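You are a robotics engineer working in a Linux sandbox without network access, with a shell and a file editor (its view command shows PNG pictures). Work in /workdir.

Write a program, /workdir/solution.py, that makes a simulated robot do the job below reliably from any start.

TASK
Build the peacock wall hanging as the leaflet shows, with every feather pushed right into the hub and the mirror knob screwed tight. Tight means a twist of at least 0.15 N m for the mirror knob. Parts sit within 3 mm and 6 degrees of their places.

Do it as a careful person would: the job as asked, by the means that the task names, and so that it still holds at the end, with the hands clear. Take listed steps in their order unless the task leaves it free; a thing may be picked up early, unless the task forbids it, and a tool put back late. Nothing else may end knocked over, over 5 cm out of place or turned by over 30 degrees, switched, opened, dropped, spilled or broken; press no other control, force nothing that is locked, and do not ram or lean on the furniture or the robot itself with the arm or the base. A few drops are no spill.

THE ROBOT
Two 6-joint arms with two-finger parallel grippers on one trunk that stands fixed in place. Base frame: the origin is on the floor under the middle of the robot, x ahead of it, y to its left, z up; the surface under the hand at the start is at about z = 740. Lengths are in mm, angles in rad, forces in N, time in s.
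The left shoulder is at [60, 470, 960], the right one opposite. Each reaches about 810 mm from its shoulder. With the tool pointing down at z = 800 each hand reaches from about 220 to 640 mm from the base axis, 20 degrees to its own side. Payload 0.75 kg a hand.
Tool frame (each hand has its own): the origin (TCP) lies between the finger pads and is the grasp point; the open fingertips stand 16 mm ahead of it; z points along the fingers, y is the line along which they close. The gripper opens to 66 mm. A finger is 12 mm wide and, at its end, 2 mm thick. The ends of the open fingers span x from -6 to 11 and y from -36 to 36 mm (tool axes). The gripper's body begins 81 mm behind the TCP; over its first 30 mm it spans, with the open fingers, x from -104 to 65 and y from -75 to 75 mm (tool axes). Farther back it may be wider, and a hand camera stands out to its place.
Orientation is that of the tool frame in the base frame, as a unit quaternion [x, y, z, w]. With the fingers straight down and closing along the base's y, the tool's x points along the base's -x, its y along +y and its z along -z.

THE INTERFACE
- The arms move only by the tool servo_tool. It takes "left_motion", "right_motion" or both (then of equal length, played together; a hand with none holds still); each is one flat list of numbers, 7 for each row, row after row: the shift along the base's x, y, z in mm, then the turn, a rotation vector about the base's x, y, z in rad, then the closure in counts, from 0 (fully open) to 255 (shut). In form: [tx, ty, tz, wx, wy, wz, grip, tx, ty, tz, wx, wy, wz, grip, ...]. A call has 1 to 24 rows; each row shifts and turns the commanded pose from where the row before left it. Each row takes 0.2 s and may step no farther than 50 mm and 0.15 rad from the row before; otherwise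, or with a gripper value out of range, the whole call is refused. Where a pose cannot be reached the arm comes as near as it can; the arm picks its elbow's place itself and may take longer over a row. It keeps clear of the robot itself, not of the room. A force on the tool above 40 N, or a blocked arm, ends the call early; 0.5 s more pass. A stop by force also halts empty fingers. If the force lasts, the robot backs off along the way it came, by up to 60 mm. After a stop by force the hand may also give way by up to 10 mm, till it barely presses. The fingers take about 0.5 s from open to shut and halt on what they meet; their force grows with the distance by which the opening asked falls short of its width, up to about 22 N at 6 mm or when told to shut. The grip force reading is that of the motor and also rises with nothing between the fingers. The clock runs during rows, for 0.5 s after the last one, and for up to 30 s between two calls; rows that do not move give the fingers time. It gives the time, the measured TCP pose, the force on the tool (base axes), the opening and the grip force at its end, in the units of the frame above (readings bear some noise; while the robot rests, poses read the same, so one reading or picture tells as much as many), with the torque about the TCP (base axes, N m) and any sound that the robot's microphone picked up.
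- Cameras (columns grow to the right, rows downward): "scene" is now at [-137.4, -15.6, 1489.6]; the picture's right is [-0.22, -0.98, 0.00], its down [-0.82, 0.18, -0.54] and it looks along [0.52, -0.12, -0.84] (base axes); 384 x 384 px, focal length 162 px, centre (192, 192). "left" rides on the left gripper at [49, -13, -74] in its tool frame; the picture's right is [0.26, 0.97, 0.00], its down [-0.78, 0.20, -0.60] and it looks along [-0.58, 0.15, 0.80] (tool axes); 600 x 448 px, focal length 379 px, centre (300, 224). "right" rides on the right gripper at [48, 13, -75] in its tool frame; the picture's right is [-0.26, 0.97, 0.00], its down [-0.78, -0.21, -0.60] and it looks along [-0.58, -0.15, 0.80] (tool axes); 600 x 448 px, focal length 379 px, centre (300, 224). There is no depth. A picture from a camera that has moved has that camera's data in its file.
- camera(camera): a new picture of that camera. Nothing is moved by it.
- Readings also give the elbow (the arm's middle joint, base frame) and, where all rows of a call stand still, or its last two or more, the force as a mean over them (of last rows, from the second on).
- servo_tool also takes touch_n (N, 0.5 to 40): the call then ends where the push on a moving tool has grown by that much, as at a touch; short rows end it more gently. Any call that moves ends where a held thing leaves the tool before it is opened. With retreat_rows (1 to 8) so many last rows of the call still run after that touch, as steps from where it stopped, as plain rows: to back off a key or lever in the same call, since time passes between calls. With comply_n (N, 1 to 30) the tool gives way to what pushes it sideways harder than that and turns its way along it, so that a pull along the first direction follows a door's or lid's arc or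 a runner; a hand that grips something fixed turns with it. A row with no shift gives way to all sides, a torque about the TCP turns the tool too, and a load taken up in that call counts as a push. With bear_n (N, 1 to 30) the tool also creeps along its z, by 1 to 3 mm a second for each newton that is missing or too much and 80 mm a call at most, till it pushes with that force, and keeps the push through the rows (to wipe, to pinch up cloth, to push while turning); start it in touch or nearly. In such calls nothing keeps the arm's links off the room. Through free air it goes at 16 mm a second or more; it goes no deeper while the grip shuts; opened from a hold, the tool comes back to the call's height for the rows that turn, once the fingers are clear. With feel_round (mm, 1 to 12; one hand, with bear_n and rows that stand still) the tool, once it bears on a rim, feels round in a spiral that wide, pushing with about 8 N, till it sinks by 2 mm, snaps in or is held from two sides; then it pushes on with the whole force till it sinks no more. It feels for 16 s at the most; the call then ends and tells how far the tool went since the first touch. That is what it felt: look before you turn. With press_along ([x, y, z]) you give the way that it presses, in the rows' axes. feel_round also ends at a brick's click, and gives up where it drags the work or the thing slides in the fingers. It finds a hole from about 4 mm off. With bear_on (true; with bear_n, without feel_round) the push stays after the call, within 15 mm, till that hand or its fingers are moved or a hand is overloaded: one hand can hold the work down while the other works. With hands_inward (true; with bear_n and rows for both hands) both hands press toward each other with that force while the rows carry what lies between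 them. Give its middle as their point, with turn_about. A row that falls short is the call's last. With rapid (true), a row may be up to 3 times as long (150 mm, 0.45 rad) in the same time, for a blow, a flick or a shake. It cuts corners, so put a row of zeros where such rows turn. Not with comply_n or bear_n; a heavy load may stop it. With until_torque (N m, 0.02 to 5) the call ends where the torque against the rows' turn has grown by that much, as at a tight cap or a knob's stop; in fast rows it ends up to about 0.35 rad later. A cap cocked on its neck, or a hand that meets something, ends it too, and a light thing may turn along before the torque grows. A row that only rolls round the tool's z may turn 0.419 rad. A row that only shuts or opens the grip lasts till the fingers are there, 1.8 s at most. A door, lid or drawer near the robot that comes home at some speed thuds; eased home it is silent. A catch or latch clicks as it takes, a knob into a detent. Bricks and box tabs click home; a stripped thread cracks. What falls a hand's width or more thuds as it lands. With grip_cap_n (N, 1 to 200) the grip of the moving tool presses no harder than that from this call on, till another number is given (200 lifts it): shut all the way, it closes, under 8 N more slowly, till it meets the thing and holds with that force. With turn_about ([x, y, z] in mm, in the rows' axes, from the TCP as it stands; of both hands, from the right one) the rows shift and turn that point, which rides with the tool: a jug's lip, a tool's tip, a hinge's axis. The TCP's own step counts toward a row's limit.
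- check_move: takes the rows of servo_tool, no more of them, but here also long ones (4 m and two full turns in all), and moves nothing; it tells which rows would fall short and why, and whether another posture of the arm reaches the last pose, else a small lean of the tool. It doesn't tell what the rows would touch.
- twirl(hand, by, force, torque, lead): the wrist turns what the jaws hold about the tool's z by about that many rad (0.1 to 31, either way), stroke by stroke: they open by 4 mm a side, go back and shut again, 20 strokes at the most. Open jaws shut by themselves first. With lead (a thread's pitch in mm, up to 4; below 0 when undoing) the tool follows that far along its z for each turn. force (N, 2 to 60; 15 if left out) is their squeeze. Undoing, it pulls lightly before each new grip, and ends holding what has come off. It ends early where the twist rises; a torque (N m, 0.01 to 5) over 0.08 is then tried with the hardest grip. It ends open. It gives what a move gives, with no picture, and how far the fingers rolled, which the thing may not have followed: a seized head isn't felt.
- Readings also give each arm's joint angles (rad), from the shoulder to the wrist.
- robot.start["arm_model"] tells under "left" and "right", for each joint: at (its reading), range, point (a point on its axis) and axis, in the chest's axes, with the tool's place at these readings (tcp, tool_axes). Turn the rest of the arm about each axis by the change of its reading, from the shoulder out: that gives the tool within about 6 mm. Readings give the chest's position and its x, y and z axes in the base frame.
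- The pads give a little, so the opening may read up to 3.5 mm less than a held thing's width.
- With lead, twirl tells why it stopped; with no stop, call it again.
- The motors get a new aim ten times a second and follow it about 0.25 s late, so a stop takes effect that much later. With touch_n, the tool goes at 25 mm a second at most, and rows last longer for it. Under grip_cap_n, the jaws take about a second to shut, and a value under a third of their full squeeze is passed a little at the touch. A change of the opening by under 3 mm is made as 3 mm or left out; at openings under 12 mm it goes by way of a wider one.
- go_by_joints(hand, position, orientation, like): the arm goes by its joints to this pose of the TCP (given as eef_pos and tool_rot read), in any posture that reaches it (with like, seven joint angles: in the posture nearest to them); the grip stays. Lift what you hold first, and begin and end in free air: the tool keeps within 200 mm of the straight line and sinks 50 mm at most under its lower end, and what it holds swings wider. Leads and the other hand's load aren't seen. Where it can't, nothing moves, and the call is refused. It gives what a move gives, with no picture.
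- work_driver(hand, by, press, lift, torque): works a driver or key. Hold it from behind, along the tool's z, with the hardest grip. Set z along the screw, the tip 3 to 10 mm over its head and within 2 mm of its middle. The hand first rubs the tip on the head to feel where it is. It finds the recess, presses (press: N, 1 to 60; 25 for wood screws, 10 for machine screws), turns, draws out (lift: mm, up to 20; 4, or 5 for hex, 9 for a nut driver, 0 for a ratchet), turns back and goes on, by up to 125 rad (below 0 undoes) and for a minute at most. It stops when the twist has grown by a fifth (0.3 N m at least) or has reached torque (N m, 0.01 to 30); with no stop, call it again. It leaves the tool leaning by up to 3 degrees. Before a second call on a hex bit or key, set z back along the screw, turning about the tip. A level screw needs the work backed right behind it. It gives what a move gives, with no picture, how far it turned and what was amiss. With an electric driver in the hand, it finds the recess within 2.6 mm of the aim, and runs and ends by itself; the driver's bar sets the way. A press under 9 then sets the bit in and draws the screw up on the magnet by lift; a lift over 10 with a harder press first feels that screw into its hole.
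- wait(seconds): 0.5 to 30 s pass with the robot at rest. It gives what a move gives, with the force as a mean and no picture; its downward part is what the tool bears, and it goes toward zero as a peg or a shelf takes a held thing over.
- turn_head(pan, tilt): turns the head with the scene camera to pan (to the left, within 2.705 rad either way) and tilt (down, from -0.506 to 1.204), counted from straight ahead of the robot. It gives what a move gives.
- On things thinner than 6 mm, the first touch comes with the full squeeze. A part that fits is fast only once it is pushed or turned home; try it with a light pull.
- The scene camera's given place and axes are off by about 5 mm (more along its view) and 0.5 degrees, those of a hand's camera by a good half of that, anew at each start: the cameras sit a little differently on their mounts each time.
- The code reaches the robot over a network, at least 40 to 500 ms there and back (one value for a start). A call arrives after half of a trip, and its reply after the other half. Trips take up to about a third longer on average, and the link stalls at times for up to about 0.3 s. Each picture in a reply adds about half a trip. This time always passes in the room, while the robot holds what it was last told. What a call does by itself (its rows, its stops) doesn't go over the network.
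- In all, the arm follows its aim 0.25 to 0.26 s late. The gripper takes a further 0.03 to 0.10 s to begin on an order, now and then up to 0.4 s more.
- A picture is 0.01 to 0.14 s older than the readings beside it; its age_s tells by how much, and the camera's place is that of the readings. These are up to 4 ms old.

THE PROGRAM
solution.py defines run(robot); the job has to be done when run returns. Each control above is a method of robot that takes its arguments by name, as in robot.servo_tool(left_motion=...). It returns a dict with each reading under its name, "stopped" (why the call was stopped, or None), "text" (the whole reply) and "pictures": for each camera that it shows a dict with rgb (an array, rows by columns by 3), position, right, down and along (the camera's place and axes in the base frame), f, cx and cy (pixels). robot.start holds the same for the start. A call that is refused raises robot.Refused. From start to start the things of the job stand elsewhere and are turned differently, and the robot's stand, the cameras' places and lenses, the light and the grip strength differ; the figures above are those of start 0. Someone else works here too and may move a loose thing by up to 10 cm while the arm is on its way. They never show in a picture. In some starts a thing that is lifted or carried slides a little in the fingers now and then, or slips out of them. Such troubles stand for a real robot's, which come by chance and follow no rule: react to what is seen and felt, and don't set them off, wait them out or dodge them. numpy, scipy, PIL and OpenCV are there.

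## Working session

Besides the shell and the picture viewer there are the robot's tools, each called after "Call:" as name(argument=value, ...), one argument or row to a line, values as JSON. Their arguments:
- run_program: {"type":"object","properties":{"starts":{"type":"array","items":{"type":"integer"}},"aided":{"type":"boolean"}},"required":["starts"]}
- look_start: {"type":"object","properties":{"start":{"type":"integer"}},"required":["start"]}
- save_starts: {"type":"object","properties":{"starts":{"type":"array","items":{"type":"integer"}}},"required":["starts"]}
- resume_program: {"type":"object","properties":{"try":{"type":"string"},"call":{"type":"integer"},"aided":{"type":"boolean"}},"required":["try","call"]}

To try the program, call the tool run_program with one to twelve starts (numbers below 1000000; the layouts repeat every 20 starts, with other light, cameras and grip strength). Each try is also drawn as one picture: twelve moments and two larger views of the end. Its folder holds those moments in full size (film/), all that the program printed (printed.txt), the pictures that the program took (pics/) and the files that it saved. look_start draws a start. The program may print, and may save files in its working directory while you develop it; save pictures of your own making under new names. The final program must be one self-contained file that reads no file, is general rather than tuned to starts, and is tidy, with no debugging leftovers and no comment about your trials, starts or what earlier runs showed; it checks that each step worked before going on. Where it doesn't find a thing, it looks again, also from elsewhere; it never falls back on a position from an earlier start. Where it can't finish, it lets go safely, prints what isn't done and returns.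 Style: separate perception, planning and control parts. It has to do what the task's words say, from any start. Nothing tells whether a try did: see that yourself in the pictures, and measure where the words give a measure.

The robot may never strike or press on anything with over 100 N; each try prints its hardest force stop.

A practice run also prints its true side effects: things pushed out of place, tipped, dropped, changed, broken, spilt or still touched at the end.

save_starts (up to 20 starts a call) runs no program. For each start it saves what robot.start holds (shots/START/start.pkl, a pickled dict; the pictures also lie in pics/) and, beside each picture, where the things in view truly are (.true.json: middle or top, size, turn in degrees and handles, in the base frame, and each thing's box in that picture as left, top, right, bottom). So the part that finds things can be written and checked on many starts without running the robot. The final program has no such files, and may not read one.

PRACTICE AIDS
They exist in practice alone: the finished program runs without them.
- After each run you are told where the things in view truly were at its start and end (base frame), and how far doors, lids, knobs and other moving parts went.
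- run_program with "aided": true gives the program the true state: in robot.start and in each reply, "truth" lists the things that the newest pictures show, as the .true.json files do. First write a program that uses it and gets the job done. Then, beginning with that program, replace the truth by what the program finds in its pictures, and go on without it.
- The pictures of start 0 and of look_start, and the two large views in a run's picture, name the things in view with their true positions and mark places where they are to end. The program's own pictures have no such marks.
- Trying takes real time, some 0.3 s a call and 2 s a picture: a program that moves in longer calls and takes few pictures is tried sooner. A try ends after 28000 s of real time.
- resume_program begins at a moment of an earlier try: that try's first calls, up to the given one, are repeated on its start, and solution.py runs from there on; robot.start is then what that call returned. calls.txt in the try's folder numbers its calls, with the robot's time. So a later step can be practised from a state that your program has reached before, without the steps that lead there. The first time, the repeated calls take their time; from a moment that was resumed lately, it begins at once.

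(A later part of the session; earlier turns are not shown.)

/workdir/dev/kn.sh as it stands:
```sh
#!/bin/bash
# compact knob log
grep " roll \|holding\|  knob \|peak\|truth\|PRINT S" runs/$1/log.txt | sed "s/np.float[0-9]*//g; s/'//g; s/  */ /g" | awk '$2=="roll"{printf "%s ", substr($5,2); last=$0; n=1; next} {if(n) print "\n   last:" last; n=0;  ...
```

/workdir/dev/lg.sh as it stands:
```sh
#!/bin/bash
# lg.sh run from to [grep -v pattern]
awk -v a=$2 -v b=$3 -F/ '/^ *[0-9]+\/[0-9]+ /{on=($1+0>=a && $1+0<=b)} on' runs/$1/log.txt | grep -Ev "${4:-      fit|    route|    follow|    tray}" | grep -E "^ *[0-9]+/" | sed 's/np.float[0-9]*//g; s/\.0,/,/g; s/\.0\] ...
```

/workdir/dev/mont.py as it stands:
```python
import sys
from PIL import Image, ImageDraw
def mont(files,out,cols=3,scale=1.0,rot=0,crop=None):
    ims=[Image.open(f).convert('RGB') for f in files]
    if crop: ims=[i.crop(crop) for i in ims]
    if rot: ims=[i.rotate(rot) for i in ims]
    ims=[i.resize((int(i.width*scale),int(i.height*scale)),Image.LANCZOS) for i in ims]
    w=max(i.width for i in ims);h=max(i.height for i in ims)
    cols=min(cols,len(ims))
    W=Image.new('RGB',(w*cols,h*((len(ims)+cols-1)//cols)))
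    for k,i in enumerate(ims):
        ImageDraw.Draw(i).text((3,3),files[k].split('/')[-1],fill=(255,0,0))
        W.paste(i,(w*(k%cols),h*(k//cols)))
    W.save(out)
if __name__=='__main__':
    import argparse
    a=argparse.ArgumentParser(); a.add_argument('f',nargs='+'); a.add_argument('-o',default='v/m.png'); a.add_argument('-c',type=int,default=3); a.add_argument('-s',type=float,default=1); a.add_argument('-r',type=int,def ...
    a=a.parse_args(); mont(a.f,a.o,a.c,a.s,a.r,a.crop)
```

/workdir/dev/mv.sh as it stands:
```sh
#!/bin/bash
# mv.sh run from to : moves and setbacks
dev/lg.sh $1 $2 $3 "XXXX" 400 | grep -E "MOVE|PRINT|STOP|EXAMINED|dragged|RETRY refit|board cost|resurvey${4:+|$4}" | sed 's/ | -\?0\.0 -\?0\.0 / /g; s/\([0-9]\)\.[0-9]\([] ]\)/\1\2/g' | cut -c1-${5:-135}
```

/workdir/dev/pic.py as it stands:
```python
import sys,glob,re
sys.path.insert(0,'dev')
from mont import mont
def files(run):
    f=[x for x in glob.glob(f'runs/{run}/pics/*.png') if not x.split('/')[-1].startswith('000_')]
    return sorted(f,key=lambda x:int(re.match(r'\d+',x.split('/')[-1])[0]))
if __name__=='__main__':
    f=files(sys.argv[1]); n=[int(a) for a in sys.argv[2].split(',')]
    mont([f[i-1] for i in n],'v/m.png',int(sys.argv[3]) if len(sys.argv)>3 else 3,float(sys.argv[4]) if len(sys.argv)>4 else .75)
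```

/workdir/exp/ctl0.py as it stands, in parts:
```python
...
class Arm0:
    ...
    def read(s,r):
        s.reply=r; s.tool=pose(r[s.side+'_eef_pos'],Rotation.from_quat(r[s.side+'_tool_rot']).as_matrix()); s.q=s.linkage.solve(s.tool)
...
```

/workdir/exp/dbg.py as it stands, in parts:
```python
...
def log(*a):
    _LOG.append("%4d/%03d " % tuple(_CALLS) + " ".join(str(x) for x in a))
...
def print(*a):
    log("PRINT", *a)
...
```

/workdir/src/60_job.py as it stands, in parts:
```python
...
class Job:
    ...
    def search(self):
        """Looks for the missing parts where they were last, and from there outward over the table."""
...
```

View /workdir/runs/036_start36/film.png

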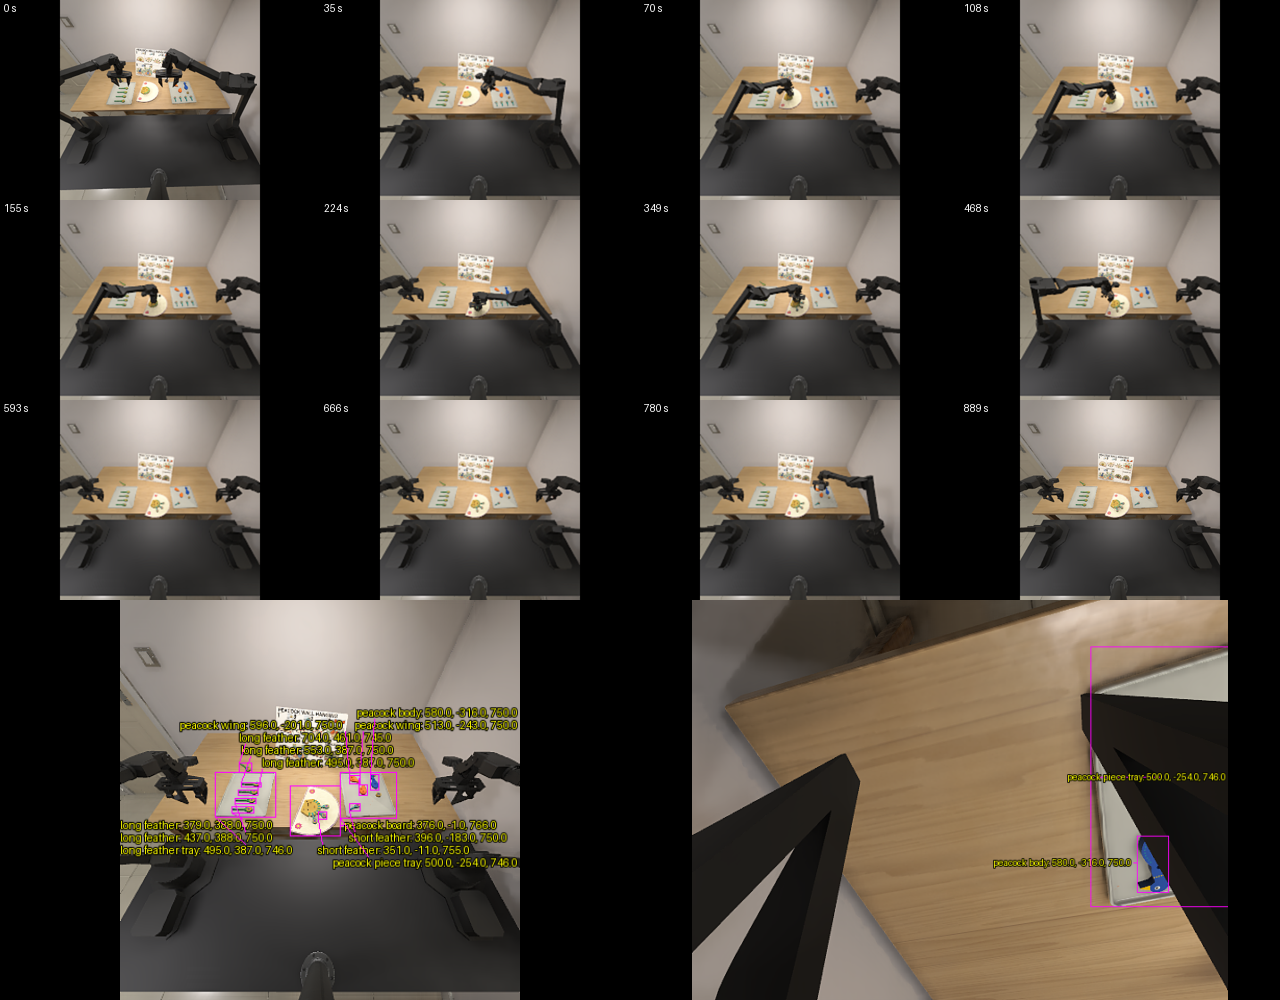

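```bash
cd /workdir && dev/mv.sh 036_start29 0 1000 | cut -c1-170 | awk 'NR<=200' | grep -v "RETRY press" | head -120
```

```text
 45/020 board cost 61.06350178885988 [((16.8), [-40, -20]), ((17.2), [-40, 0])]
 45/020 MOVE left board [404 19 750 168] w6 lean(0 0) cost 0 [364 -1 750 168] 
 58/023 dragged [371 5 750 167]
 58/023 board cost 32.22247500110612 [((33.3), [0, 20]), ((33.3), [0, 40])]
 58/023 MOVE right shortF [255 -389 745 0] w24 lean(0 -0) cost 0 seat 0 
 83/031 MOVE right shortF [252 -330 745 0] w24 lean(0 -0) cost 0 seat 2 
 107/039 MOVE right shortF [250 -273 745 1] w24 lean(0 -0) cost 0 seat 1 
 130/047 MOVE right shortF [220 -220 745 -1] w7 lean(0 0) cost 7 [321 -270 745 180] 
 134/049 PRINT Setback: the shortF is not where it was
 135/049 MOVE right shortF [320 -233 745 169] w24 lean(10 -0) cost 1 seat 3 
 164/059 MOVE left longF [336 452 744 -97] w30 lean(0 -0) cost 0 seat 4 
 188/067 MOVE left longF [452 436 744 -97] w30 lean(0 -0) cost 0 seat 5 
 222/079 MOVE left longF [640 417 739 -100] w30 lean(10 2) cost 6 [375 195 740 -120] 
 239/083 MOVE right longF [376 195 740 -120] w30 lean(-20 -0) cost 1 seat 6 
 264/091 MOVE left longF [279 458 744 -97] w30 lean(0 0) cost 7 [469 -53 750 90] 
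 283/095 MOVE right longF [467 -52 750 90] w30 lean(20 -3) cost 3 seat 7 
 310/103 board cost 24 [((3.4), [-20, 40]), ((3.5), [-20, 20])]
 310/103 MOVE left board [378 19 750 167] w6 lean(0 -0) cost 0 [358 59 750 167] 
 324/106 dragged [358 57 750 166]
 324/106 MOVE left longF [395 443 744 -97] w30 lean(20 -0) cost 3 seat 8 
 355/117 MOVE right left wing [391 -268 745 90] w40 lean(-6 -8) cost 0 seat 10 
 363/119 STOP stopped in row 1 (right hand): the held thing left the tool; the commanded pose is now the measured one
 363/119 PRINT Setback: stopped in row 1 (right hand): the held thing left the tool; the commanded pose is now the measured one
 372/122 EXAMINED left wing area 1737 tilt 0 [398 -262 743 | 0 0 82] 0 743.0
 372/122 MOVE right left wing [398 -262 745 82] w40 lean(-6 -8) cost 0 seat 10 
 401/131 MOVE right right wing [454 -253 745 83] w40 lean(6 -8) cost 0 seat 9 
 437/143 MOVE right body [446 -369 745 -89] w40 lean(-0 -10) cost 0 seat 11 
 472/156 MOVE right knob [359 -368 744 166] w27 lean(-5 -9) cost 0 seat 12 
 546/171 PRINT Setback: the board has moved
 550/172 RETRY refit longF
 554/174 MOVE left longF [376 54 750 -16] w30 lean(10 -0) cost 1 seat 8 
 789/193 RETRY refit longF
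 791/194 board cost 24 [(24.2, [40, -20]), (24.2, [40, 0])]
 799/198 EXAMINED longF area 295 tilt 6 [272 57 753 | 4 -6 -162] 6 747.0
 799/198 MOVE left longF [272 57 753 | 4 -6 -162] w7 lean(3 -0) cost 2 [365 206 740 -150] TUMBLED
 807/198 STOP stopped in row 8 (left hand): the held thing left the tool; the commanded pose is now the measured one
 807/198 PRINT Setback: stopped in row 8 (left hand): the held thing left the tool; the commanded pose is now the measured one
 814/201 EXAMINED longF area 555 tilt 12 [271 48 767 | 7 14 -133] 18 750.0
 820/204 EXAMINED longF area 531 tilt 8 [270 49 764 | 10 2 -133] 15 749.0
 820/204 MOVE left longF [270 49 764 | 10 2 -133] w7 lean(8 -0) cost 1 [365 206 740 -150] TUMBLED
 841/207 EXAMINED longF area 922 tilt 2 [363 206 740 | -1 1 -150] 1 740.0
 841/207 board cost 24 [(24.2, [40, -20]), (24.2, [40, 0])]
 850/211 EXAMINED longF area 814 tilt 2 [361 208 744 | 2 0 -149] 3 741.0
 850/211 board cost 24 []
 850/211 PRINT Setback: nothing in reach would help
 850/211 board cost 24 []
 854/213 resurvey 0.79 [370 375 740 -8] [387 390 739 -7]
 854/213 resurvey 0 [370 -300 740 0] [381 -301 739 1]
 861/216 EXAMINED longF area 724 tilt 6 [362 208 741 | 2 -7 -149] 3 739.0
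 861/216 MOVE left longF [362 208 741 | 2 -7 -149] w7 lean(0 -0) cost 1 [273 183 740 30] TUMBLED
 882/219 EXAMINED longF area 925 tilt 1 [273 186 740 | -0 -0 29] 0 741.0
 882/219 board cost 24 []
 891/223 EXAMINED longF area 899 tilt 1 [273 186 739 | 0 -0 29] 1 740.0
 891/223 board cost 24 []
 891/223 PRINT Setback: nothing in reach would help
 891/223 board cost 24 []
 895/225 resurvey 0.78 [370 375 740 -8] [387 390 739 -7]
 895/225 resurvey 0 [370 -300 740 0] [381 -301 739 1]
 902/228 EXAMINED longF area 895 tilt 2 [273 185 739 | -1 -1 29] 1 739.0
 902/228 MOVE left longF [273 185 739 | -1 -1 29] w30 lean(-1 -0) cost 1 [289 157 740 90] TUMBLED
 908/228 STOP stopped in row 4 (left hand): the held thing left the tool; the commanded pose is now the measured one
 908/228 PRINT Setback: stopped in row 4 (left hand): the held thing left the tool; the commanded pose is now the measured one
 912/229 resurvey 0.79 [370 375 740 -8] [387 390 739 -7]
 912/229 resurvey 0 [370 -300 740 0] [381 -301 739 1]
 919/232 EXAMINED longF area 867 tilt 2 [280 174 740 | -1 -0 29] 1 740.0
 919/232 MOVE left longF [280 174 740 | -1 -0 29] w7 lean(-0 -0) cost 1 [273 183 740 30] TUMBLED
 939/235 EXAMINED longF area 879 tilt 1 [274 187 739 | -0 -1 28] 2 739.0
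 939/235 board cost 24 []
 948/239 EXAMINED longF area 953 tilt 3 [276 186 739 | -1 -2 29] 3 739.0
 948/239 board cost 24 []
 948/239 PRINT Setback: nothing in reach would help
 948/239 board cost 24 []
 952/241 resurvey 0.78 [370 375 740 -8] [387 390 739 -7]
 952/241 resurvey 0 [370 -300 740 0] [381 -301 739 1]
 959/244 EXAMINED longF area 874 tilt 1 [277 184 740 | -0 -0 31] 1 740.0
 959/244 MOVE left longF [277 184 740 | -0 -0 31] w30 lean(-0 -0) cost 0 [402 210 740 180] TUMBLED
 980/247 EXAMINED longF area 918 tilt 1 [400 209 739 | 1 0 179] 2 739.0
 980/247 board cost 24 []
 989/251 EXAMINED longF area 975 tilt 2 [400 209 739 | 1 3 179] 2 739.0
 989/251 board cost 24 []
 989/251 PRINT Giving up: nothing in reach would help
 990/251 PRINT Not done: the longFs.
```

```bash
cd /workdir && dev/lg.sh 036_start29 472 792 'roll|route|carry|follow' 170 | head -90; dev/kn.sh 036_start29 | head -30
```

```text
 472/156 check shortF 54 65 126
 472/156 review 2 shortF [-0.3 -0.8 -0.0 | 0.0 0.0 1.4] error 0.7
 472/156 check longF 118 124 180
 472/156 review 5 longF [-0.5 0.3 -0.0 | 0.0 0.0 -0.1] error 0.2
 472/156 MOVE right knob [359.8 -368.2 744.7 | 0.0 0.0 166.8] w27 lean(-5 -9) cost 0.4 seat 12 
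 475/157 tray 56 59 [381.3 -301.2 739.8 | 0.0 0.0 1.4]
 475/157 fit knob 0.9 70 72 [357.6 -367.8 743.8 | -0.0 0.0 -0]
 475/157 observe [('knob', [358, -368, 759], 167)]
 479/158 down [-0.6 -0.2 -0.6 | 0.0 0.0 -0.1] 45
 480/158 grip 25.7 27
 482/159 in hand 46 59 [0.2 -1.5 -1.7 | 0.5 -0.9 0.1] 25.7
 487/160 in hand 41 57 [0.2 0.1 -0.0 | -0.2 0.1 -0] 24.7
 487/160 sight [-0.6 1.4 20.6 | -0.0 -0.0 -0.4] board moved [0.1 0.2 0.0 | 0.0 0.0 0.1]
 489/161 in hand 39 58 [-0.1 0.0 0.3 | -0.1 -0.0 -0] 24.7
 489/161 sight [-0.7 -0.4 14.6 | -0.2 -0.1 -0.3] board moved [-0.6 0.5 -0.0 | 0.0 0.0 0.1]
 491/162 in hand 36 58 [-0.8 -0.1 0.9 | 0.3 -1.0 0.1] 24.7
 491/162 sight [0.0 0.5 4.9 | 0.4 -1.0 -0.1] board moved [-0.4 0.4 0.0 | 0.0 0.0 0.1]
 496/163 check knob 74 76 84
 496/163 review 12 knob [-0.0 0.6 4.2 | 0.4 -0.2 -0] error 4.2
 500/164 check shortF 51 70 126
 500/164 review 0 shortF [0.2 -0.1 -0.0 | 0.0 0.0 0.7] error 0.8
 500/164 check shortF 81 103 126
 500/164 review 1 shortF [-0.4 0.4 -0.0 | 0.0 0.0 -1.5] error 0.7
 500/164 check shortF 35 44 126
 500/164 check shortF 60 97 126
 500/164 review 3 shortF [1.3 -0.3 -0.0 | -0.0 0.0 1.7] error 2.0
 500/164 check longF 149 160 180
 500/164 review 4 longF [0.9 0.1 -0.0 | 0.0 0.0 -0.4] error 1.4
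 500/164 check longF 31 43 180
 500/164 check longF 109 132 180
 500/164 review 6 longF [1.1 -0.2 -0.0 | 0.0 0.0 0.4] error 1.6
 500/164 check longF 109 147 180
 500/164 review 7 longF [0.9 0.1 -0.0 | 0.0 0.0 0.8] error 1.7
 500/164 check longF 110 150 180
 500/164 review 8 longF [1.3 -0.3 -0.0 | -0.0 0.0 1.2] error 2.0
 500/164 check knob 68 83 84
 500/164 review 12 knob [-0.3 0.2 5.8 | -0.3 -0.4 0] error 5.8
 502/165 check shortF 58 68 126
 502/165 review 2 shortF [0.4 -0.6 -0.0 | 0.0 0.0 1.1] error 0.9
 502/165 check longF 132 142 180
 502/165 review 5 longF [-0.6 0.4 -0.0 | 0.0 0.0 -1.2] error 0.7
 504/166 check shortF 58 74 126
 504/166 review 0 shortF [0.2 -0.1 -0.0 | 0.0 -0.0 0.7] error 0.8
 504/166 check shortF 83 103 126
 504/166 review 1 shortF [-0.3 0.7 -0.0 | 0.0 0.0 -1.7] error 0.9
 504/166 check shortF 35 44 126
 504/166 check shortF 62 97 126
 504/166 review 3 shortF [1.2 -0.4 -0.0 | -0.0 0.0 1.9] error 1.8
 504/166 check longF 146 160 180
 504/166 review 4 longF [1.0 0.1 -0.0 | 0.0 0.0 -0.4] error 1.5
 504/166 check longF 33 43 180
 504/166 check longF 109 132 180
 504/166 review 6 longF [1.1 -0.2 -0.0 | 0.0 0.0 0.4] error 1.6
 504/166 check longF 108 147 180
 504/166 review 7 longF [1.1 0.2 -0.0 | 0.0 0.0 0.7] error 1.8
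 504/166 check longF 109 150 180
 504/166 review 8 longF [1.3 -0.3 -0.0 | -0.0 0.0 1.2] error 2.0
 504/166 check knob 68 83 84
 504/166 review 12 knob [-0.3 0.2 5.9 | -0.1 -0.4 0] error 6.0
 506/167 check shortF 57 67 126
 506/167 review 2 shortF [0.4 -1.1 -0.0 | 0.0 0.0 1.5] error 0.9
 506/167 check longF 120 127 180
 506/167 review 5 longF [-0.6 0.3 -0.0 | 0.0 0.0 -1.1] error 0.7
 510/167 holding [374.4 -80.6 763.5 | -101.9 -105.8 -37.1] [0.6 -3.3 -5.4 | -0.8 0.3 -0] [-6.3, -9.3, 21]
 512/168 check knob 53 81 84
 512/168 knob [0.1 -0.2 5.2 | -0.3 -0.6 -0] board moved [0.1 0.0 -0.0 | 0.0 0.0 0.1]
 521/169 check knob 46 81 84
 521/169 knob [0.0 -0.2 5.1 | -0.4 -0.5 -0] board moved [0.4 1.3 0.0 | 0.0 0.0 0.2]
 537/170 check knob 55 82 84
 537/170 knob [0.0 -0.3 4.1 | -0.4 -0.4 -0] board moved [-2.4 1.6 -0.0 | 0.0 0.0 1.1]
 546/171 check knob 55 77 84
 546/171 knob [-0.1 -0.1 4.4 | -0.5 -0.6 -0] board moved [-11.8 0.7 -0.0 | 0.0 0.0 4.3]
 546/171 PRINT Setback: the board has moved
 550/172 check shortF 57 68 126
 550/172 review 0 shortF [0.3 -0.0 -0.0 | 0.0 -0.0 0.7] error 0.9
 550/172 check shortF 81 103 126
 550/172 review 1 shortF [-0.4 -0.1 -0.0 | 0.0 0.0 -0.8] error 0.5
 550/172 check shortF 38 47 126
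 550/172 review 2 shortF [0.4 -0.5 -0.0 | 0.0 0.0 1] error 0.9
 550/172 check shortF 63 97 126
 550/172 review 3 shortF [1.0 -1.7 -0.0 | -0.0 0.0 3.6] error 1.8
 550/172 check longF 153 162 180
 550/172 review 4 longF [1.2 0.1 -0.0 | 0.0 0.0 -0.2] error 1.7
 550/172 check longF 34 47 180
 550/172 check longF 104 128 180
 550/172 review 6 longF [0.9 -0.3 -0.0 | 0.0 0.0 0.5] error 1.4
 550/172 check longF 110 150 180
 550/172 review 7 longF [1.0 0.3 -0.0 | 0.0 0.0 0.8] error 1.8
 550/172 check longF 112 148 180
 550/172 review 8 longF [1.4 -0.3 -0.0 | -0.0 0.0 1.3] error 2.1
 134/049 PRINT Setback: the short feather is not where it was
 363/119 PRINT Setback: stopped in row 1 (right hand): the held thing left the tool; the commanded pose is now the measured one
 510/167 holding [374.4 -80.6 763.5 | -101.9 -105.8 -37.1] [0.6 -3.3 -5.4 | -0.8 0.3 -0.0] [-6.3, -9.3, 21.0]
 512/168 knob [0.1 -0.2 5.2 | -0.3 -0.6 -0.0] board moved [0.1 0.0 -0.0 | 0.0 0.0 0.1]
.10 .10 .13 
   last: 517/168 roll 1.80 twist 0.13 [-5.7, 7.9, 1.6] 25.2 [-2.7 2.9 0.1 | 0.2 0.2 0.6]
 521/169 knob [0.0 -0.2 5.1 | -0.4 -0.5 -0.0] board moved [0.4 1.3 0.0 | 0.0 0.0 0.2]
.07 .14 .13 .12 .10 .11 .09 .07 .12 
   last: 532/169 roll 5.40 twist 0.12 [5.4, -9.0, -7.2] 26.0 [-1.9 0.9 -0.5 | -0.2 0.1 0.6]
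 537/170 knob [0.0 -0.3 4.1 | -0.4 -0.4 -0.0] board moved [-2.4 1.6 -0.0 | 0.0 0.0 1.1]
.18 .13 .18 
   last: 542/170 roll 1.80 twist 0.18 [-1.0, -2.1, -3.6] 25.0 [-3.6 -5.1 -0.1 | -0.5 -0.3 0.3]
 546/171 knob [-0.1 -0.1 4.4 | -0.5 -0.6 -0.0] board moved [-11.8 0.7 -0.0 | 0.0 0.0 4.3]
 546/171 PRINT Setback: the board has moved
 581/182 holding [371.8 -72.7 763.5 | -95.4 -110.4 -34.7] [-1.6 -3.4 -5.6 | -0.6 0.5 0.2] [-8.5, -10.0, 21.4]
 583/183 knob [0.1 -0.3 4.1 | -0.3 -0.6 -0.0] board moved [0.3 -0.0 -0.0 | 0.0 0.0 0.1]
.09 .09 .12 .10 .07 .10 .08 .07 .07 
   last: 594/183 roll 5.40 twist 0.07 [-1.2, 0.3, 1.2] 25.7 [-3.1 0.9 -0.9 | -0.1 0.3 0.4]
 599/184 knob [-0.1 -0.1 3.6 | -0.2 -0.6 -0.0] board moved [-3.9 1.9 -0.0 | 0.0 0.0 2.2]
.11 .17 .17 .12 
   last: 605/184 roll 2.40 twist 0.12 [-2.7, -0.1, -4.5] 24.7 [-1.4 -4.3 -0.3 | -0.4 -0.2 0.5]
 609/185 knob [-0.2 -0.3 3.1 | -0.5 -0.3 -0.0] board moved [-5.1 0.8 -0.0 | 0.0 0.0 2.1]
.13 .12 .15 .06 .13 
   last: 616/185 roll 3.00 twist 0.13 [7.8, -12.5, -7.6] 24.7 [-0.8 -3.9 0.3 | -0.7 -0.6 0.2]
 620/186 knob [-0.2 -0.2 2.8 | -0.6 -0.4 -0.0] board moved [-2.6 0.3 0.0 | 0.0 0.0 1.0]
.10 .08 .08 .15 .11 .06 .16 .14 .14 .10 .13 .10 .15 .19 .06 
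   last: 637/186 roll 2.25 twist 0.06 [-2.1, -0.4, -1.5] 24.7 [-1.7 -3.2 0.1 | -0.3 -0.2 0.2]
 641/187 knob [-0.1 -0.3 2.0 | -0.6 -0.3 -0.0] board moved [-5.3 -0.2 -0.0 | 0.0 0.0 2.0]
.04 .08 .10 .08 .09 .12 .12 .08 .11 .10 .09 .17 .13 .17 .10 .17 .12 .14 .08 .05 .09 .18 .03 .13 .11 .14 .02 .05 .11 .15 .15 .10 .07 .14 .06 .10 
   last: 679/187 roll 5.40 twist 0.10 [-0.9, -1.0, 3.0] 24.7 [-1.4 -0.9 -0.1 | -0.1 -0.0 0.3]
```

```bash
cd /workdir && dev/kn.sh 036_start29 | tail -n +30 | cut -c1-260 | head -30; dev/lg.sh 036_start29 780 800 'roll|route|carry|follow|check' 170 | head -40; python3 dev/pic.py 036_start29 168,187,192,193,196,197 3 0.7
```

```text
   last: 679/187 roll 5.40 twist 0.10 [-0.9, -1.0, 3.0] 24.7 [-1.4 -0.9 -0.1 | -0.1 -0.0 0.3]
 684/188 knob [-0.0 -0.3 1.1 | -0.6 -0.2 0.0] board moved [-1.6 -0.2 -0.0 | 0.0 0.0 0.8]
.10 .06 .15 .10 .09 .07 .10 .16 .18 .15 .18 .18 .08 .09 .22 .17 .14 .14 .13 .11 
   last: 706/188 roll 3.00 twist 0.11 [7.3, -13.3, -9.8] 25.0 [-1.7 -3.2 0.3 | -0.4 -0.4 0.3]
 710/189 knob [0.0 -0.3 0.5 | -0.8 -0.4 -0.0] board moved [-2.3 0.1 -0.0 | 0.0 0.0 0.6]
.04 .02 .07 .08 .15 .07 .12 .10 .10 .12 .14 .17 .18 .15 .07 
   last: 727/189 roll 2.25 twist 0.07 [-1.2, -0.4, -4.8] 25.5 [-1.0 -3.6 -0.2 | -0.5 -0.4 0.3]
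 731/190 knob [-0.0 -0.3 0.1 | -0.8 -0.3 -0.0] board moved [-3.3 -0.2 -0.0 | 0.0 0.0 1.2]
.07 .09 .13 .08 .13 .15 .12 .16 .10 .10 .10 .14 .13 .20 
   last: 747/190 roll 2.10 twist 0.20 [3.7, -7.9, -9.6] 25.7 [0.1 -3.8 1.4 | -0.7 -0.5 0.2]
 751/191 knob [-0.0 -0.4 -0.5 | -0.5 -0.2 -0.0] board moved [-2.4 -0.9 -0.0 | 0.0 0.0 0.9]
.07 .05 .16 .16 .19 .14 .12 .10 .16 .14 .15 .14 
   last: 765/191 roll 1.80 twist 0.14 [0.3, -2.1, -3.2] 24.7 [-1.3 -3.7 -0.3 | -0.7 -0.3 0.3]
 769/192 knob [-0.0 -0.3 -0.2 | -0.9 -0.2 -0.0] board moved [-4.7 -1.0 0.0 | 0.0 0.0 1.9]
.09 .05 .16 .04 .16 .18 .19 .23 .33 .36 .46 
   last: 782/192 roll 1.65 twist 0.46 [-0.7, 2.6, -1.4] 24.7 [1.9 -2.1 1.2 | -0.6 -0.2 1.3]
 807/198 PRINT Setback: stopped in row 8 (left hand): the held thing left the tool; the commanded pose is now the measured one
 850/211 PRINT Setback: nothing in reach would help
 891/223 PRINT Setback: nothing in reach would help
 908/228 PRINT Setback: stopped in row 4 (left hand): the held thing left the tool; the commanded pose is now the measured one
 948/239 PRINT Setback: nothing in reach would help
 789/193 review 0 shortF [0.9 0.2 -0.0 | 0.0 -0.0 0.6] error 1.5
 789/193 review 1 shortF [-0.1 0.2 -0.0 | 0.0 0.0 -0.9] error 0.5
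 789/193 review 2 shortF [0.7 0.1 -0.0 | -0.0 0.0 0.4] error 1.2
 789/193 review 3 shortF [1.1 -0.7 -0.0 | 0.0 0.0 2.5] error 1.7
 789/193 review 4 longF [2.4 0.3 -0.0 | 0.0 0.0 0.5] error 3.0
 789/193 RETRY refit longF
 789/193 review 5 longF [0.3 0.1 -0.0 | 0.0 0.0 -0.7] error 1.0
 789/193 review 6 longF [1.4 -0.5 -0.0 | 0.0 0.0 0.9] error 2.0
 789/193 review 7 longF [0.8 -0.4 -0.0 | -0.0 0.0 1.2] error 1.5
 789/193 review 12 knob [-0.1 0.0 -0.0 | -0.6 -0.2 0] error 0.2
 791/194 review 8 longF [0.1 0.1 -0.0 | -0.0 0.0 -0.1] error 0.6
 791/194 board cost 24.0 [(24.2, [40, -20]), (24.2, [40, 0])]
 799/198 EXAMINED longF area 295 tilt 6 [272.8 57.6 753.0 | 4.9 -6.2 -162.3] 6.0 747.0
 799/198 righting 40 600 [(2.2), (2.2), (2.7)]
 799/198 MOVE left longF [272.8 57.6 753.0 | 4.9 -6.2 -162.3] w7 lean(3 -0) cost 2.2 [365.0 206.5 740.0 | -0.0 -0.0 -150] TUMBLED
```

View /workdir/v/m.png

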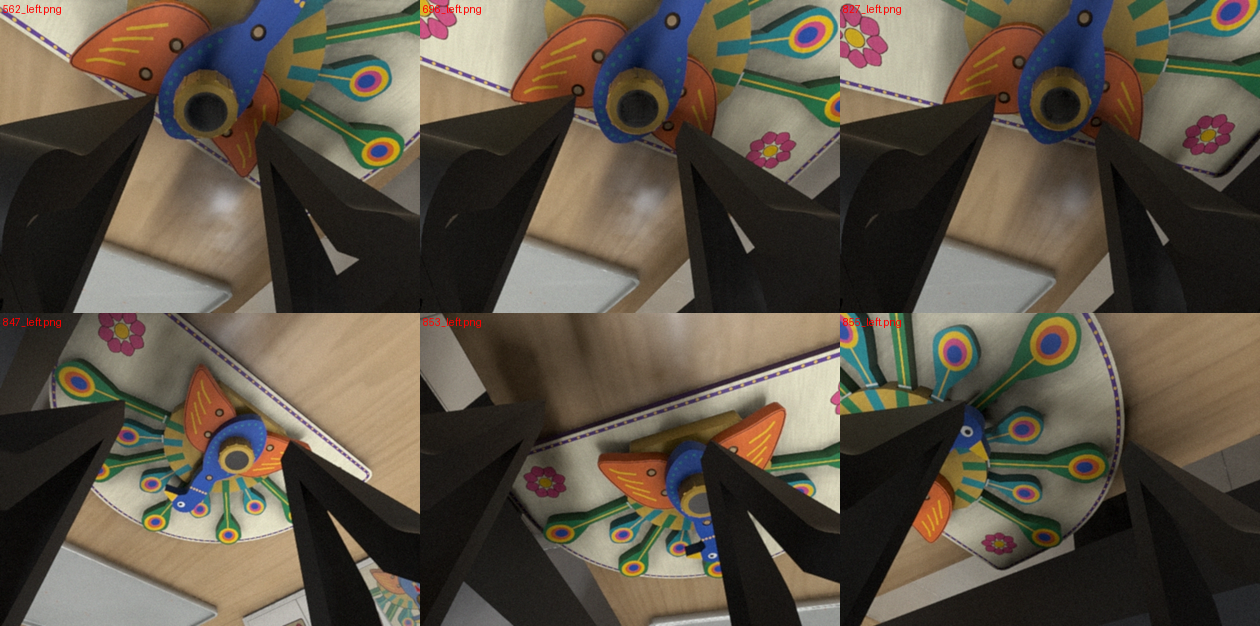

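```bash
cd /workdir && dev/mv.sh 036_start21 0 1200 'knob \[' | cut -c1-150 | grep -v "RETRY press" | awk '{k=$2$3$4; if(k==p){n++} else {if(n)print "   ...x" n; n=0; print}; p=k}' | head -100
```

```text
 29/013 board cost 63.59030279552489 [((19.4), [-40, -20]), ((19.5), [-40, 0])]
 29/013 MOVE right board [418 -20 751 -176] w6 lean(0 0) cost 0 [378 -40 751 -176] 
 33/015 PRINT Setback: the board is not where it was
 33/015 board cost 63.59030279552489 [((19.4), [-40, -20]), ((19.6), [-40, 0])]
 33/015 MOVE right board [419 -20 751 -176] w6 lean(0 0) cost 0 [379 -40 751 -176] 
 35/016 board cost 108.56730125116404 [((19.0), [-100, 20]), ((20.8), [-100, 40])]
 35/016 MOVE right board [470 -61 751 -177] w6 lean(0 -0) cost 0 [420 -51 751 -177] 
 48/019 dragged [427 -57 751 -177]
 48/019 board cost 65.13903715511216 [((18.8), [-60, 20]), ((20.7), [-60, 40])]
 48/019 MOVE right board [427 -57 751 -177] w6 lean(0 -0) cost 0 [397 -47 751 -177] 
 61/022 dragged [403 -54 751 -178]
 61/022 board cost 43.32514741626146 [((19.3), [-20, 20]), ((20.7), [-40, 20])]
 61/022 MOVE right board [403 -54 751 -178] w6 lean(0 -0) cost 0 [383 -34 751 -178] 
 74/025 dragged [392 -44 751 -179]
 74/025 board cost 43.14585835108045 [((18.5), [-20, 0]), ((20.4), [-20, 20])]
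 74/025 MOVE right board [392 -44 751 -179] w6 lean(0 -0) cost 0 [372 -44 751 -179] 
 87/028 dragged [379 -49 751 -179]
 87/028 board cost 41.26205005274061 [((17.2), [-20, 80]), ((19.2), [0, 20])]
 87/028 MOVE right board [379 -49 751 -179] w6 lean(0 -0) cost 0 [369 -9 751 -179] 
 100/031 dragged [376 -17 751 179]
 100/031 board cost 19.249663947901215 [((17.6), [0, -20]), ((21.0), [0, 60])]
 100/031 MOVE right shortF [296 -477 744 12] w24 lean(0 -0) cost 0 seat 1 
   ...x3
 199/064 MOVE left longF [272 316 745 -71] w30 lean(0 -0) cost 0 seat 4 
   ...x1
 240/076 MOVE right longF [224 167 740 -60] w30 lean(-10 -0) cost 0 seat 7 
 264/084 MOVE left longF [381 353 745 -71] w30 lean(0 0) cost 4 [227 165 740 -60] 
 281/088 MOVE right longF [226 165 740 -59] w30 lean(-10 -0) cost 0 seat 6 
 306/096 MOVE left longF [326 336 745 -71] w30 lean(0 0) cost 4 [227 165 740 -60] 
 323/100 MOVE right longF [226 167 740 -60] w30 lean(-10 -0) cost 0 seat 5 
 348/108 board cost 24 [((3.4), [-20, 40]), ((3.4), [0, 60])]
 348/108 MOVE right board [381 -3 751 179] w6 lean(0 -0) cost 0 [361 36 751 179] 
 361/111 dragged [367 29 750 -179]
 361/111 board cost 24 [((3.2), [-20, 0]), ((3.2), [0, 20])]
 361/111 MOVE left board [367 29 750 -179] w6 lean(0 -0) cost 0 [347 29 750 -179] 
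 375/114 dragged [356 34 750 -178]
 375/114 MOVE left longF [492 415 745 -65] w7 lean(0 -0) cost 8 [494 307 745 90] 
   ...x1
 418/127 RETRY refit shortF
 418/127 MOVE right shortF [343 2 750 -106] w24 lean(-10 -0) cost 1 seat 1 
 440/134 RETRY refit shortF
 440/134 MOVE right shortF [346 12 751 -107] w24 lean(-10 -0) cost 1 seat 1 
 460/140 MOVE right right wing [517 -348 744 155] w40 lean(6 -8) cost 0 seat 9 
 488/150 MOVE right left wing [416 -329 744 30] w40 lean(-6 -8) cost 0 seat 10 
 515/159 MOVE right body [483 -419 745 -77] w40 lean(-0 -10) cost 0 seat 11 
 554/171 MOVE right knob [396 -439 743 -179] w27 lean(-9 -5) cost 0 seat 12 
 577/178 review 12 knob [-0 0 6 | -0 0 0] error 6.1
 580/179 RETRY refit shortF
   ...x2
 580/179 RETRY refit longF
   ...x2
 580/179 review 12 knob [-0 0 5 | -0 0 0] error 5.4
 580/179 MOVE right shortF [347 13 750 -107] w24 lean(-10 2) cost 1 seat 1 
 597/184 MOVE left shortF [388 29 750 -31] w24 lean(10 -0) cost 2 seat 3 
 615/189 MOVE right shortF [372 9 749 -66] w24 lean(-10 -0) cost 2 seat 2 
 633/194 MOVE right longF [386 17 750 -53] w30 lean(0 -0) cost 0 seat 7 
 649/199 MOVE left longF [395 44 749 -11] w30 lean(20 -0) cost 3 seat 8 
 667/204 MOVE right longF [359 -4 750 -88] w30 lean(0 -0) cost 0 seat 6 
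 690/212 PRINT Setback: the longF does not show in the fingers
 710/219 EXAMINED longF area 714 tilt 19 [359 2 784 | 11 17 -87] 34 750.0
 710/219 MOVE right longF [359 2 784 | 11 17 -87] w30 lean(19 -0) cost 0 [419 -123 740 -150] TUMBLED
 732/222 EXAMINED longF area 1082 tilt 1 [421 -116 740 | 0 -1 -148] 1 740.0
 732/222 MOVE right longF [421 -116 740 -148] w30 lean(0 -0) cost 0 seat 6 
 782/241 EXAMINED longF area 255 tilt 22 [384 24 783 | 7 24 -104] 34 750.0
 782/241 MOVE right longF [384 24 783 | 7 24 -104] w30 lean(3 -0) cost 1 [381 -120 740 0] TUMBLED
 803/244 EXAMINED longF area 912 tilt 0 [385 -146 739 | 0 0 16] 0 740.0
 803/244 MOVE right longF [385 -146 740 16] w30 lean(0 -0) cost 0 seat 6 
 848/259 review 12 knob [-0 0 5 | -0 0 0] error 5.3
 864/266 EXAMINED longF area 263 tilt 16 [379 27 782 | 15 10 -101] 29 753.0
 864/266 MOVE right longF [379 27 782 | 15 10 -101] w30 lean(16 -0) cost 0 [381 -120 740 0] TUMBLED
 868/266 PRINT Setback: the fingers did not get round the longF
 876/269 EXAMINED longF area 229 tilt 18 [384 25 785 | 14 15 -105] 33 752.0
 876/269 MOVE right longF [384 25 785 | 14 15 -105] w30 lean(18 -0) cost 1 [381 -120 740 0] TUMBLED
 896/272 EXAMINED longF area 1011 tilt 1 [375 -142 739 | -0 -1 12] 2 739.0
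 896/272 MOVE right longF [375 -142 740 12] w30 lean(0 -0) cost 0 seat 6 
 935/286 review 12 knob [-0 0 5 | -0 0 0] error 5.3
 949/292 EXAMINED longF area 596 tilt 27 [361 24 797 | 14 26 -86] 48 750.0
 949/292 MOVE right longF [361 24 797 | 14 26 -86] w7 lean(27 -0) cost 1 [321 -150 740 0] TUMBLED
 970/295 EXAMINED longF area 982 tilt 2 [319 -147 739 | -1 -0 -0] 2 739.0
 970/295 MOVE right longF [319 -147 740 -0] w30 lean(0 -0) cost 0 seat 6 
1005/307 RETRY refit longF
1005/307 MOVE right longF [356 37 750 -85] w30 lean(0 -0) cost 0 seat 6 
1009/309 PRINT Setback: the longF is not where it was
1016/312 EXAMINED longF area 645 tilt 30 [356 30 799 | 14 29 -81] 52 749.0
1016/312 MOVE right longF [356 30 799 | 14 29 -81] w30 lean(14 10) cost 1 [419 -93 740 -150] TUMBLED
1038/315 EXAMINED longF area 978 tilt 0 [420 -103 739 | -0 0 -156] 0 739.0
1038/315 MOVE right longF [420 -103 740 -156] w30 lean(0 -0) cost 0 seat 6 
1086/333 PRINT Setback: a step of the leaflet does not come to an end
1093/336 EXAMINED longF area 609 tilt 34 [337 37 798 | 34 9 -75] 49 750.0
1093/336 MOVE right longF [337 37 798 | 34 9 -75] w30 lean(13 -0) cost 1 [298 -93 740 -30] TUMBLED
1113/339 EXAMINED longF area 984 tilt 1 [296 -95 739 | 0 -1 -27] 2 739.0
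1113/339 MOVE right longF [296 -95 740 -27] w30 lean(0 -0) cost 0 seat 6 
1151/354 PRINT Setback: the longF does not show in the fingers
1171/361 EXAMINED longF area 612 tilt 28 [352 39 796 | 28 12 -84] 47 751.0
1171/361 MOVE right longF [352 39 796 | 28 12 -84] w30 lean(11 -0) cost 0 [389 -93 740 -150] TUMBLED
1193/364 EXAMINED longF area 922 tilt 5 [390 -89 739 | 1 -7 -148] 3 739.0
1193/364 MOVE right longF [390 -89 740 -148] w30 lean(0 -0) cost 0 seat 6 
```

```bash
cd /workdir && for r in runs/033_* runs/036_*; do python3 - $r <<'EOF'
import re,sys,numpy as np
L=open(sys.argv[1]+'/log.txt').read().split('\n')
m=[list(map(float,re.findall(r'-?\d+\.?\d*',l.split('board moved')[1]))) for l in L if re.search(r'/\d+ +knob ',l) and 'board moved' in l]
if m:
    m=np.array(m); first=[i for i,l in enumerate(L) if 'holding' in l][0]
    print(sys.argv[1],'strokes',len(m),'sum',m.sum(0)[[0,1,5]].round(1),'max step %.1f'%np.hypot(m[:,0],m[:,1]).max(),'refits after',sum('RETRY refit' in l for l in L[first:]),'before',sum('RETRY refit' in l for l in L[:first]), 'calls',L[-2][:5])
EOF
done
```

```text
runs/033_start0 strokes 9 sum [-12.6  -4.   -5.3] max step 3.4 refits after 3 before 0 calls  802/
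runs/033_start11 strokes 9 sum [3.2 2.8 0.6] max step 1.1 refits after 0 before 0 calls  703/
runs/033_start15 strokes 8 sum [17.3 15.7 -7.2] max step 5.4 refits after 1 before 2 calls  794/
runs/033_start17 strokes 8 sum [ 5.6  7.8 -1.4] max step 2.1 refits after 0 before 0 calls  740/
runs/033_start2 strokes 9 sum [ 4.2  9.2 -2. ] max step 2.8 refits after 0 before 8 calls  865/
runs/033_start4 strokes 7 sum [-7.8 -4.3 -4.2] max step 2.8 refits after 0 before 3 calls  835/
runs/033_start5 strokes 7 sum [-0.2 -4.3 -2.3] max step 2.0 refits after 0 before 0 calls  702/
runs/033_start7 strokes 8 sum [-0.4  6.6  0.4] max step 2.1 refits after 0 before 5 calls  924/
runs/033_start8 strokes 9 sum [-10.5   5.1   5.7] max step 4.9 refits after 0 before 0 calls  965/
runs/036_start23 strokes 8 sum [-4.5 -4.2 -2.3] max step 2.2 refits after 0 before 0 calls  667/
runs/036_start26 strokes 9 sum [-11.6   4.9   6.7] max step 4.6 refits after 0 before 0 calls 1029/
runs/036_start29 strokes 14 sum [-44.6   4.2  18.5] max step 11.8 refits after 2 before 0 calls  990/
runs/036_start30 strokes 8 sum [0.3 5.3 0.7] max step 1.4 refits after 0 before 1 calls  951/
runs/036_start32 strokes 8 sum [-6.3  7.   4.3] max step 5.1 refits after 0 before 7 calls  860/
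runs/036_start33 strokes 8 sum [ 4.5  6.1 -0.4] max step 2.3 refits after 0 before 0 calls  683/
runs/036_start34 strokes 8 sum [-10.3  -6.3  -5.7] max step 3.9 refits after 0 before 1 calls  721/
runs/036_start38 strokes 9 sum [18.5 13.9 -6.5] max step 5.1 refits after 0 before 1 calls  741/
runs/036_start39 strokes 11 sum [-13.   -1.6  -6.5] max step 4.1 refits after 0 before 5 calls 1050/
```

```bash
cd /workdir && dev/lg.sh 036_start21 560 700 'roll|route|carry|follow|check|in hand|feel' 150 | head -90;  python3 dev/pic.py 036_start21 175,178,179,205,207,209,212,230,236 3 0.7
```

```text
 561/173 down [-1.1 -0.8 -0.8 | 0.0 0.5 -0.2] 45
 562/173 grip 25.1 27
 568/175 sight [4.6 -0.3 21.6 | 0.2 -0.5 -0.2] board moved [-0.1 -0.2 -0.0 | 0.0 0.0 -0.1]
 570/176 sight [-0.2 0.0 6.5 | -0.7 1.4 -0.1] board moved [-0.5 -1.3 1.9 | 0.0 0.0 0.1]
 572/177 sight [-0.1 -0.0 6.3 | -0.5 1.6 -0.1] board moved [0.0 -1.2 -1.8 | 0.0 0.0 0]
 577/178 review 12 knob [-0.1 0.3 6.1 | -0.2 0.9 0] error 6.1
 580/179 review 0 shortF [0.2 -0.4 -0.0 | -0.0 0.0 2.4] error 1.2
 580/179 review 1 shortF [2.7 -0.3 -0.0 | 0.0 0.0 1.9] error 3.3
 580/179 RETRY refit shortF
 580/179 review 2 shortF [9.0 0.0 -0.0 | -0.0 0.0 2.6] error 9.6
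 580/179 RETRY refit shortF
 580/179 review 3 shortF [2.1 -0.2 -0.0 | 0.0 0.0 -1.2] error 2.7
 580/179 RETRY refit shortF
 580/179 review 4 longF [-0.0 -0.4 -0.0 | 0.0 0.0 2.2] error 1.7
 580/179 review 5 longF [0.7 -0.1 -0.0 | 0.0 0.0 0.9] error 1.5
 580/179 review 6 longF [20.7 -0.8 0.0 | 0.0 -0.0 0.1] error 21.2
 580/179 RETRY refit longF
 580/179 review 7 longF [8.7 0.1 0.0 | 0.0 0.0 -4.1] error 9.9
 580/179 RETRY refit longF
 580/179 review 8 longF [3.9 0.2 0.0 | -0.0 0.0 -2.2] error 4.8
 580/179 RETRY refit longF
 580/179 review 12 knob [-0.4 0.3 5.4 | -0.2 0.2 0] error 5.4
 580/179 MOVE right shortF [347.0 13.5 750.9 | -0.0 -0.0 -107.4] w24 lean(-10 2) cost 1.9 seat 1 
 583/180 tray 117 132 [401.4 313.4 739.4 | 0.0 0.0 18.3]
 583/180 fit longF 0.7 149 168 [387.0 16.0 749.1 | 0.0 -0.1 -53.7]
 583/180 fit shortF 0.63 89 126 [330.0 31.4 749.8 | -0.0 0.0 -146.5]
 583/180 fit shortF 0.57 94 126 [373.6 8.4 749.6 | 0.0 -0.0 -66.5]
 583/180 fit shortF 0.58 82 122 [347.6 13.5 750.5 | 0.0 -0.0 -108.5]
 583/180 fit longF 0.6 50 129 [447.4 33.8 745.5 | -0.0 -0.1 -92.5]
 583/180 fit longF 0.52 51 128 [478.0 -138.0 747.8 | -0.0 -0.0 114]
 583/180 fit longF 0.66 42 180 [354.5 -38.1 747.1 | 0.0 0.1 -11.4]
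 583/180 fit shortF 0.48 36 90 [258.7 -36.8 747.5 | 0.0 0.0 55]
 583/180 fit shortF 0.47 37 94 [322.6 -83.6 747.9 | -0.0 -0.0 79.1]
 583/180 fit longF 0.51 40 133 [430.4 -144.3 746.5 | -0.0 0.0 82]
 583/180 fit longF 0.57 31 167 [367.6 -101.6 744.7 | -0.0 0.0 30.7]
 583/180 fit shortF 0.47 10 82 [289.9 30.8 745.6 | -0.0 0.0 -176]
 583/180 observe [('longF', [418, -27, 760], -54), ('shortF', [386, -21, 760], -67), ('shortF', [337, -17, 761], -109)]
 587/181 down [-0.2 0.1 -0.9 | -0.1 0.2 -0] 32
 588/181 grip 22.7 24
 589/182 sight [3.6 -0.3 0.1 | 0.3 -0.1 2.6] board moved [-0.3 0.9 0.0 | 0.0 0.0 -0.1]
 592/183 sight [0.1 0.2 0.6 | -0.3 -0.2 0.5] board moved [1.5 2.6 -0.1 | 0.0 0.0 -0.3]
 597/184 review 1 shortF [-0.1 -0.1 0.0 | 0.0 -0.0 1] error 0.6
 597/184 MOVE left shortF [388.7 29.8 750.8 | 0.0 0.0 -31] w24 lean(10 -0) cost 2.7 seat 3 
 601/185 tray 32 34 [397.1 309.0 739.5 | 0.0 0.0 18.4]
 601/185 fit shortF 0.61 102 106 [389.7 32.8 749.7 | 0.0 0.0 -31]
 601/185 fit longF 0.68 139 178 [386.7 18.5 749.9 | 0.0 -0.0 -53.8]
 601/185 fit shortF 0.65 90 125 [373.5 10.6 748.6 | -0.0 -0.0 -66.6]
 601/185 fit longF 0.6 75 107 [363.9 -5.2 747.2 | 0.0 0.0 -93.1]
 601/185 fit longF 0.55 42 95 [511.0 -108.4 748.2 | 0.0 0.0 142.9]
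 601/185 fit shortF 0.45 44 126 [366.8 5.5 745.5 | 0.1 0.0 -137.2]
 601/185 fit longF 0.59 29 140 [412.4 -25.6 744.4 | 0.1 0.0 -127.9]
 601/185 fit longF 0.6 29 179 [444.2 35.3 748.0 | 0.0 -0.0 -93.1]
 601/185 fit longF 0.57 31 165 [351.3 -37.4 744.6 | -0.0 -0.1 -11.5]
 601/185 fit shortF 0.44 10 38 [511.5 -13.0 745.0 | -0.0 0.0 127.9]
 601/185 fit shortF 0.44 21 99 [384.4 -53.4 746.7 | -0.0 -0.0 -119.6]
 601/185 fit shortF 0.45 10 124 [413.9 -13.0 747.7 | -0.0 -0.0 -60.1]
 601/185 observe [('shortF', [416, 15, 760], -31), ('longF', [417, -26, 761], -54), ('shortF', [386, -20, 760], -67), ('longF', [361, -59, 759], -93)]
 605/186 down [0.9 0.5 -0.1 | 0.4 0.0 0.2] 29
 606/186 grip 22.7 24
 607/187 sight [3.2 -0.7 -0.1 | -0.1 -0.4 0.5] board moved [-0.3 -2.2 0.0 | 0.0 0.0 -0.1]
 610/188 sight [-1.0 -0.0 0.6 | 0.8 0.4 0.5] board moved [-0.7 1.7 -0.0 | 0.0 0.0 0]
 615/189 review 3 shortF [-0.5 -0.2 -0.0 | -0.0 0.0 0] error 0.2
 615/189 MOVE right shortF [372.8 9.6 749.7 | 0.0 0.0 -66.6] w24 lean(-10 -0) cost 2.0 seat 2 
 619/190 tray 133 148 [394.7 311.1 739.2 | 0.0 0.0 18.4]
 619/190 fit longF 0.72 146 171 [394.1 45.7 749.4 | 0.0 -0.1 -11.6]
 619/190 fit shortF 0.65 98 115 [372.2 11.7 750.5 | 0.0 -0.0 -66.4]
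 619/190 fit longF 0.63 121 140 [335.8 25.0 749.9 | -0.1 -0.0 -127.8]
 619/190 fit shortF 0.59 98 126 [385.8 35.8 749.2 | 0.0 -0.0 -29.5]
 619/190 fit shortF 0.6 61 126 [358.6 14.8 748.1 | 0.0 0.0 -124.7]
 619/190 fit longF 0.65 51 147 [410.3 81.9 746.0 | -0.0 -0.1 -35.1]
 619/190 fit shortF 0.48 38 82 [411.5 -80.7 747.9 | 0.0 -0.0 112.2]
 619/190 fit longF 0.66 41 180 [403.1 -11.3 747.4 | -0.0 0.0 26.9]
 619/190 fit longF 0.64 34 173 [365.8 -23.3 747.7 | 0.1 0.0 -166]
 619/190 fit shortF 0.48 31 91 [306.1 19.7 745.2 | -0.0 -0.0 -63.4]
 619/190 fit longF 0.61 24 164 [469.6 -56.6 744.1 | -0.0 0.0 80.1]
 619/190 fit shortF 0.45 16 125 [432.4 31.4 747.0 | 0.0 -0.0 0.6]
 619/190 observe [('longF', [447, 33, 759], -12), ('shortF', [386, -19, 760], -67)]
 623/191 down [-0.8 -2.0 -1.3 | -0.8 0.5 -0.3] 29
 624/191 grip 22.7 24
 625/192 sight [8.6 -0.3 -0.2 | -0.2 -0.1 1.8] board moved [1.0 -0.5 -0.0 | 0.0 0.0 -0.3]
 628/193 sight [0.1 -0.4 0.7 | 0.2 -0.1 1.6] board moved [-0.6 1.7 -0.0 | 0.0 0.0 0.1]
 633/194 review 2 shortF [0.1 -0.5 -0.0 | -0.0 -0.0 1.2] error 0.6
 633/194 MOVE right longF [386.0 17.9 750.7 | 0.0 0.0 -53.6] w30 lean(0 -0) cost 0.0 seat 7 
 635/195 tray 39 59 [395.2 310.6 739.2 | 0.0 0.0 18.5]
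 635/195 fit longF 0.72 135 148 [385.1 19.2 750.2 | 0.0 0.0 -53.3]
 635/195 fit longF 0.7 116 134 [357.9 -3.3 750.3 | -0.0 -0.0 -88.8]
 635/195 fit longF 0.63 39 165 [402.1 -15.4 745.4 | 0.0 0.0 -120.5]
 635/195 fit longF 0.63 31 150 [444.2 37.9 746.8 | -0.0 -0.0 -94]
 635/195 fit longF 0.64 21 148 [348.5 -48.9 745.7 | 0.0 -0.0 -1.4]
 635/195 fit longF 0.59 20 178 [439.4 -61.2 743.3 | 0.1 0.0 -159.6]
```

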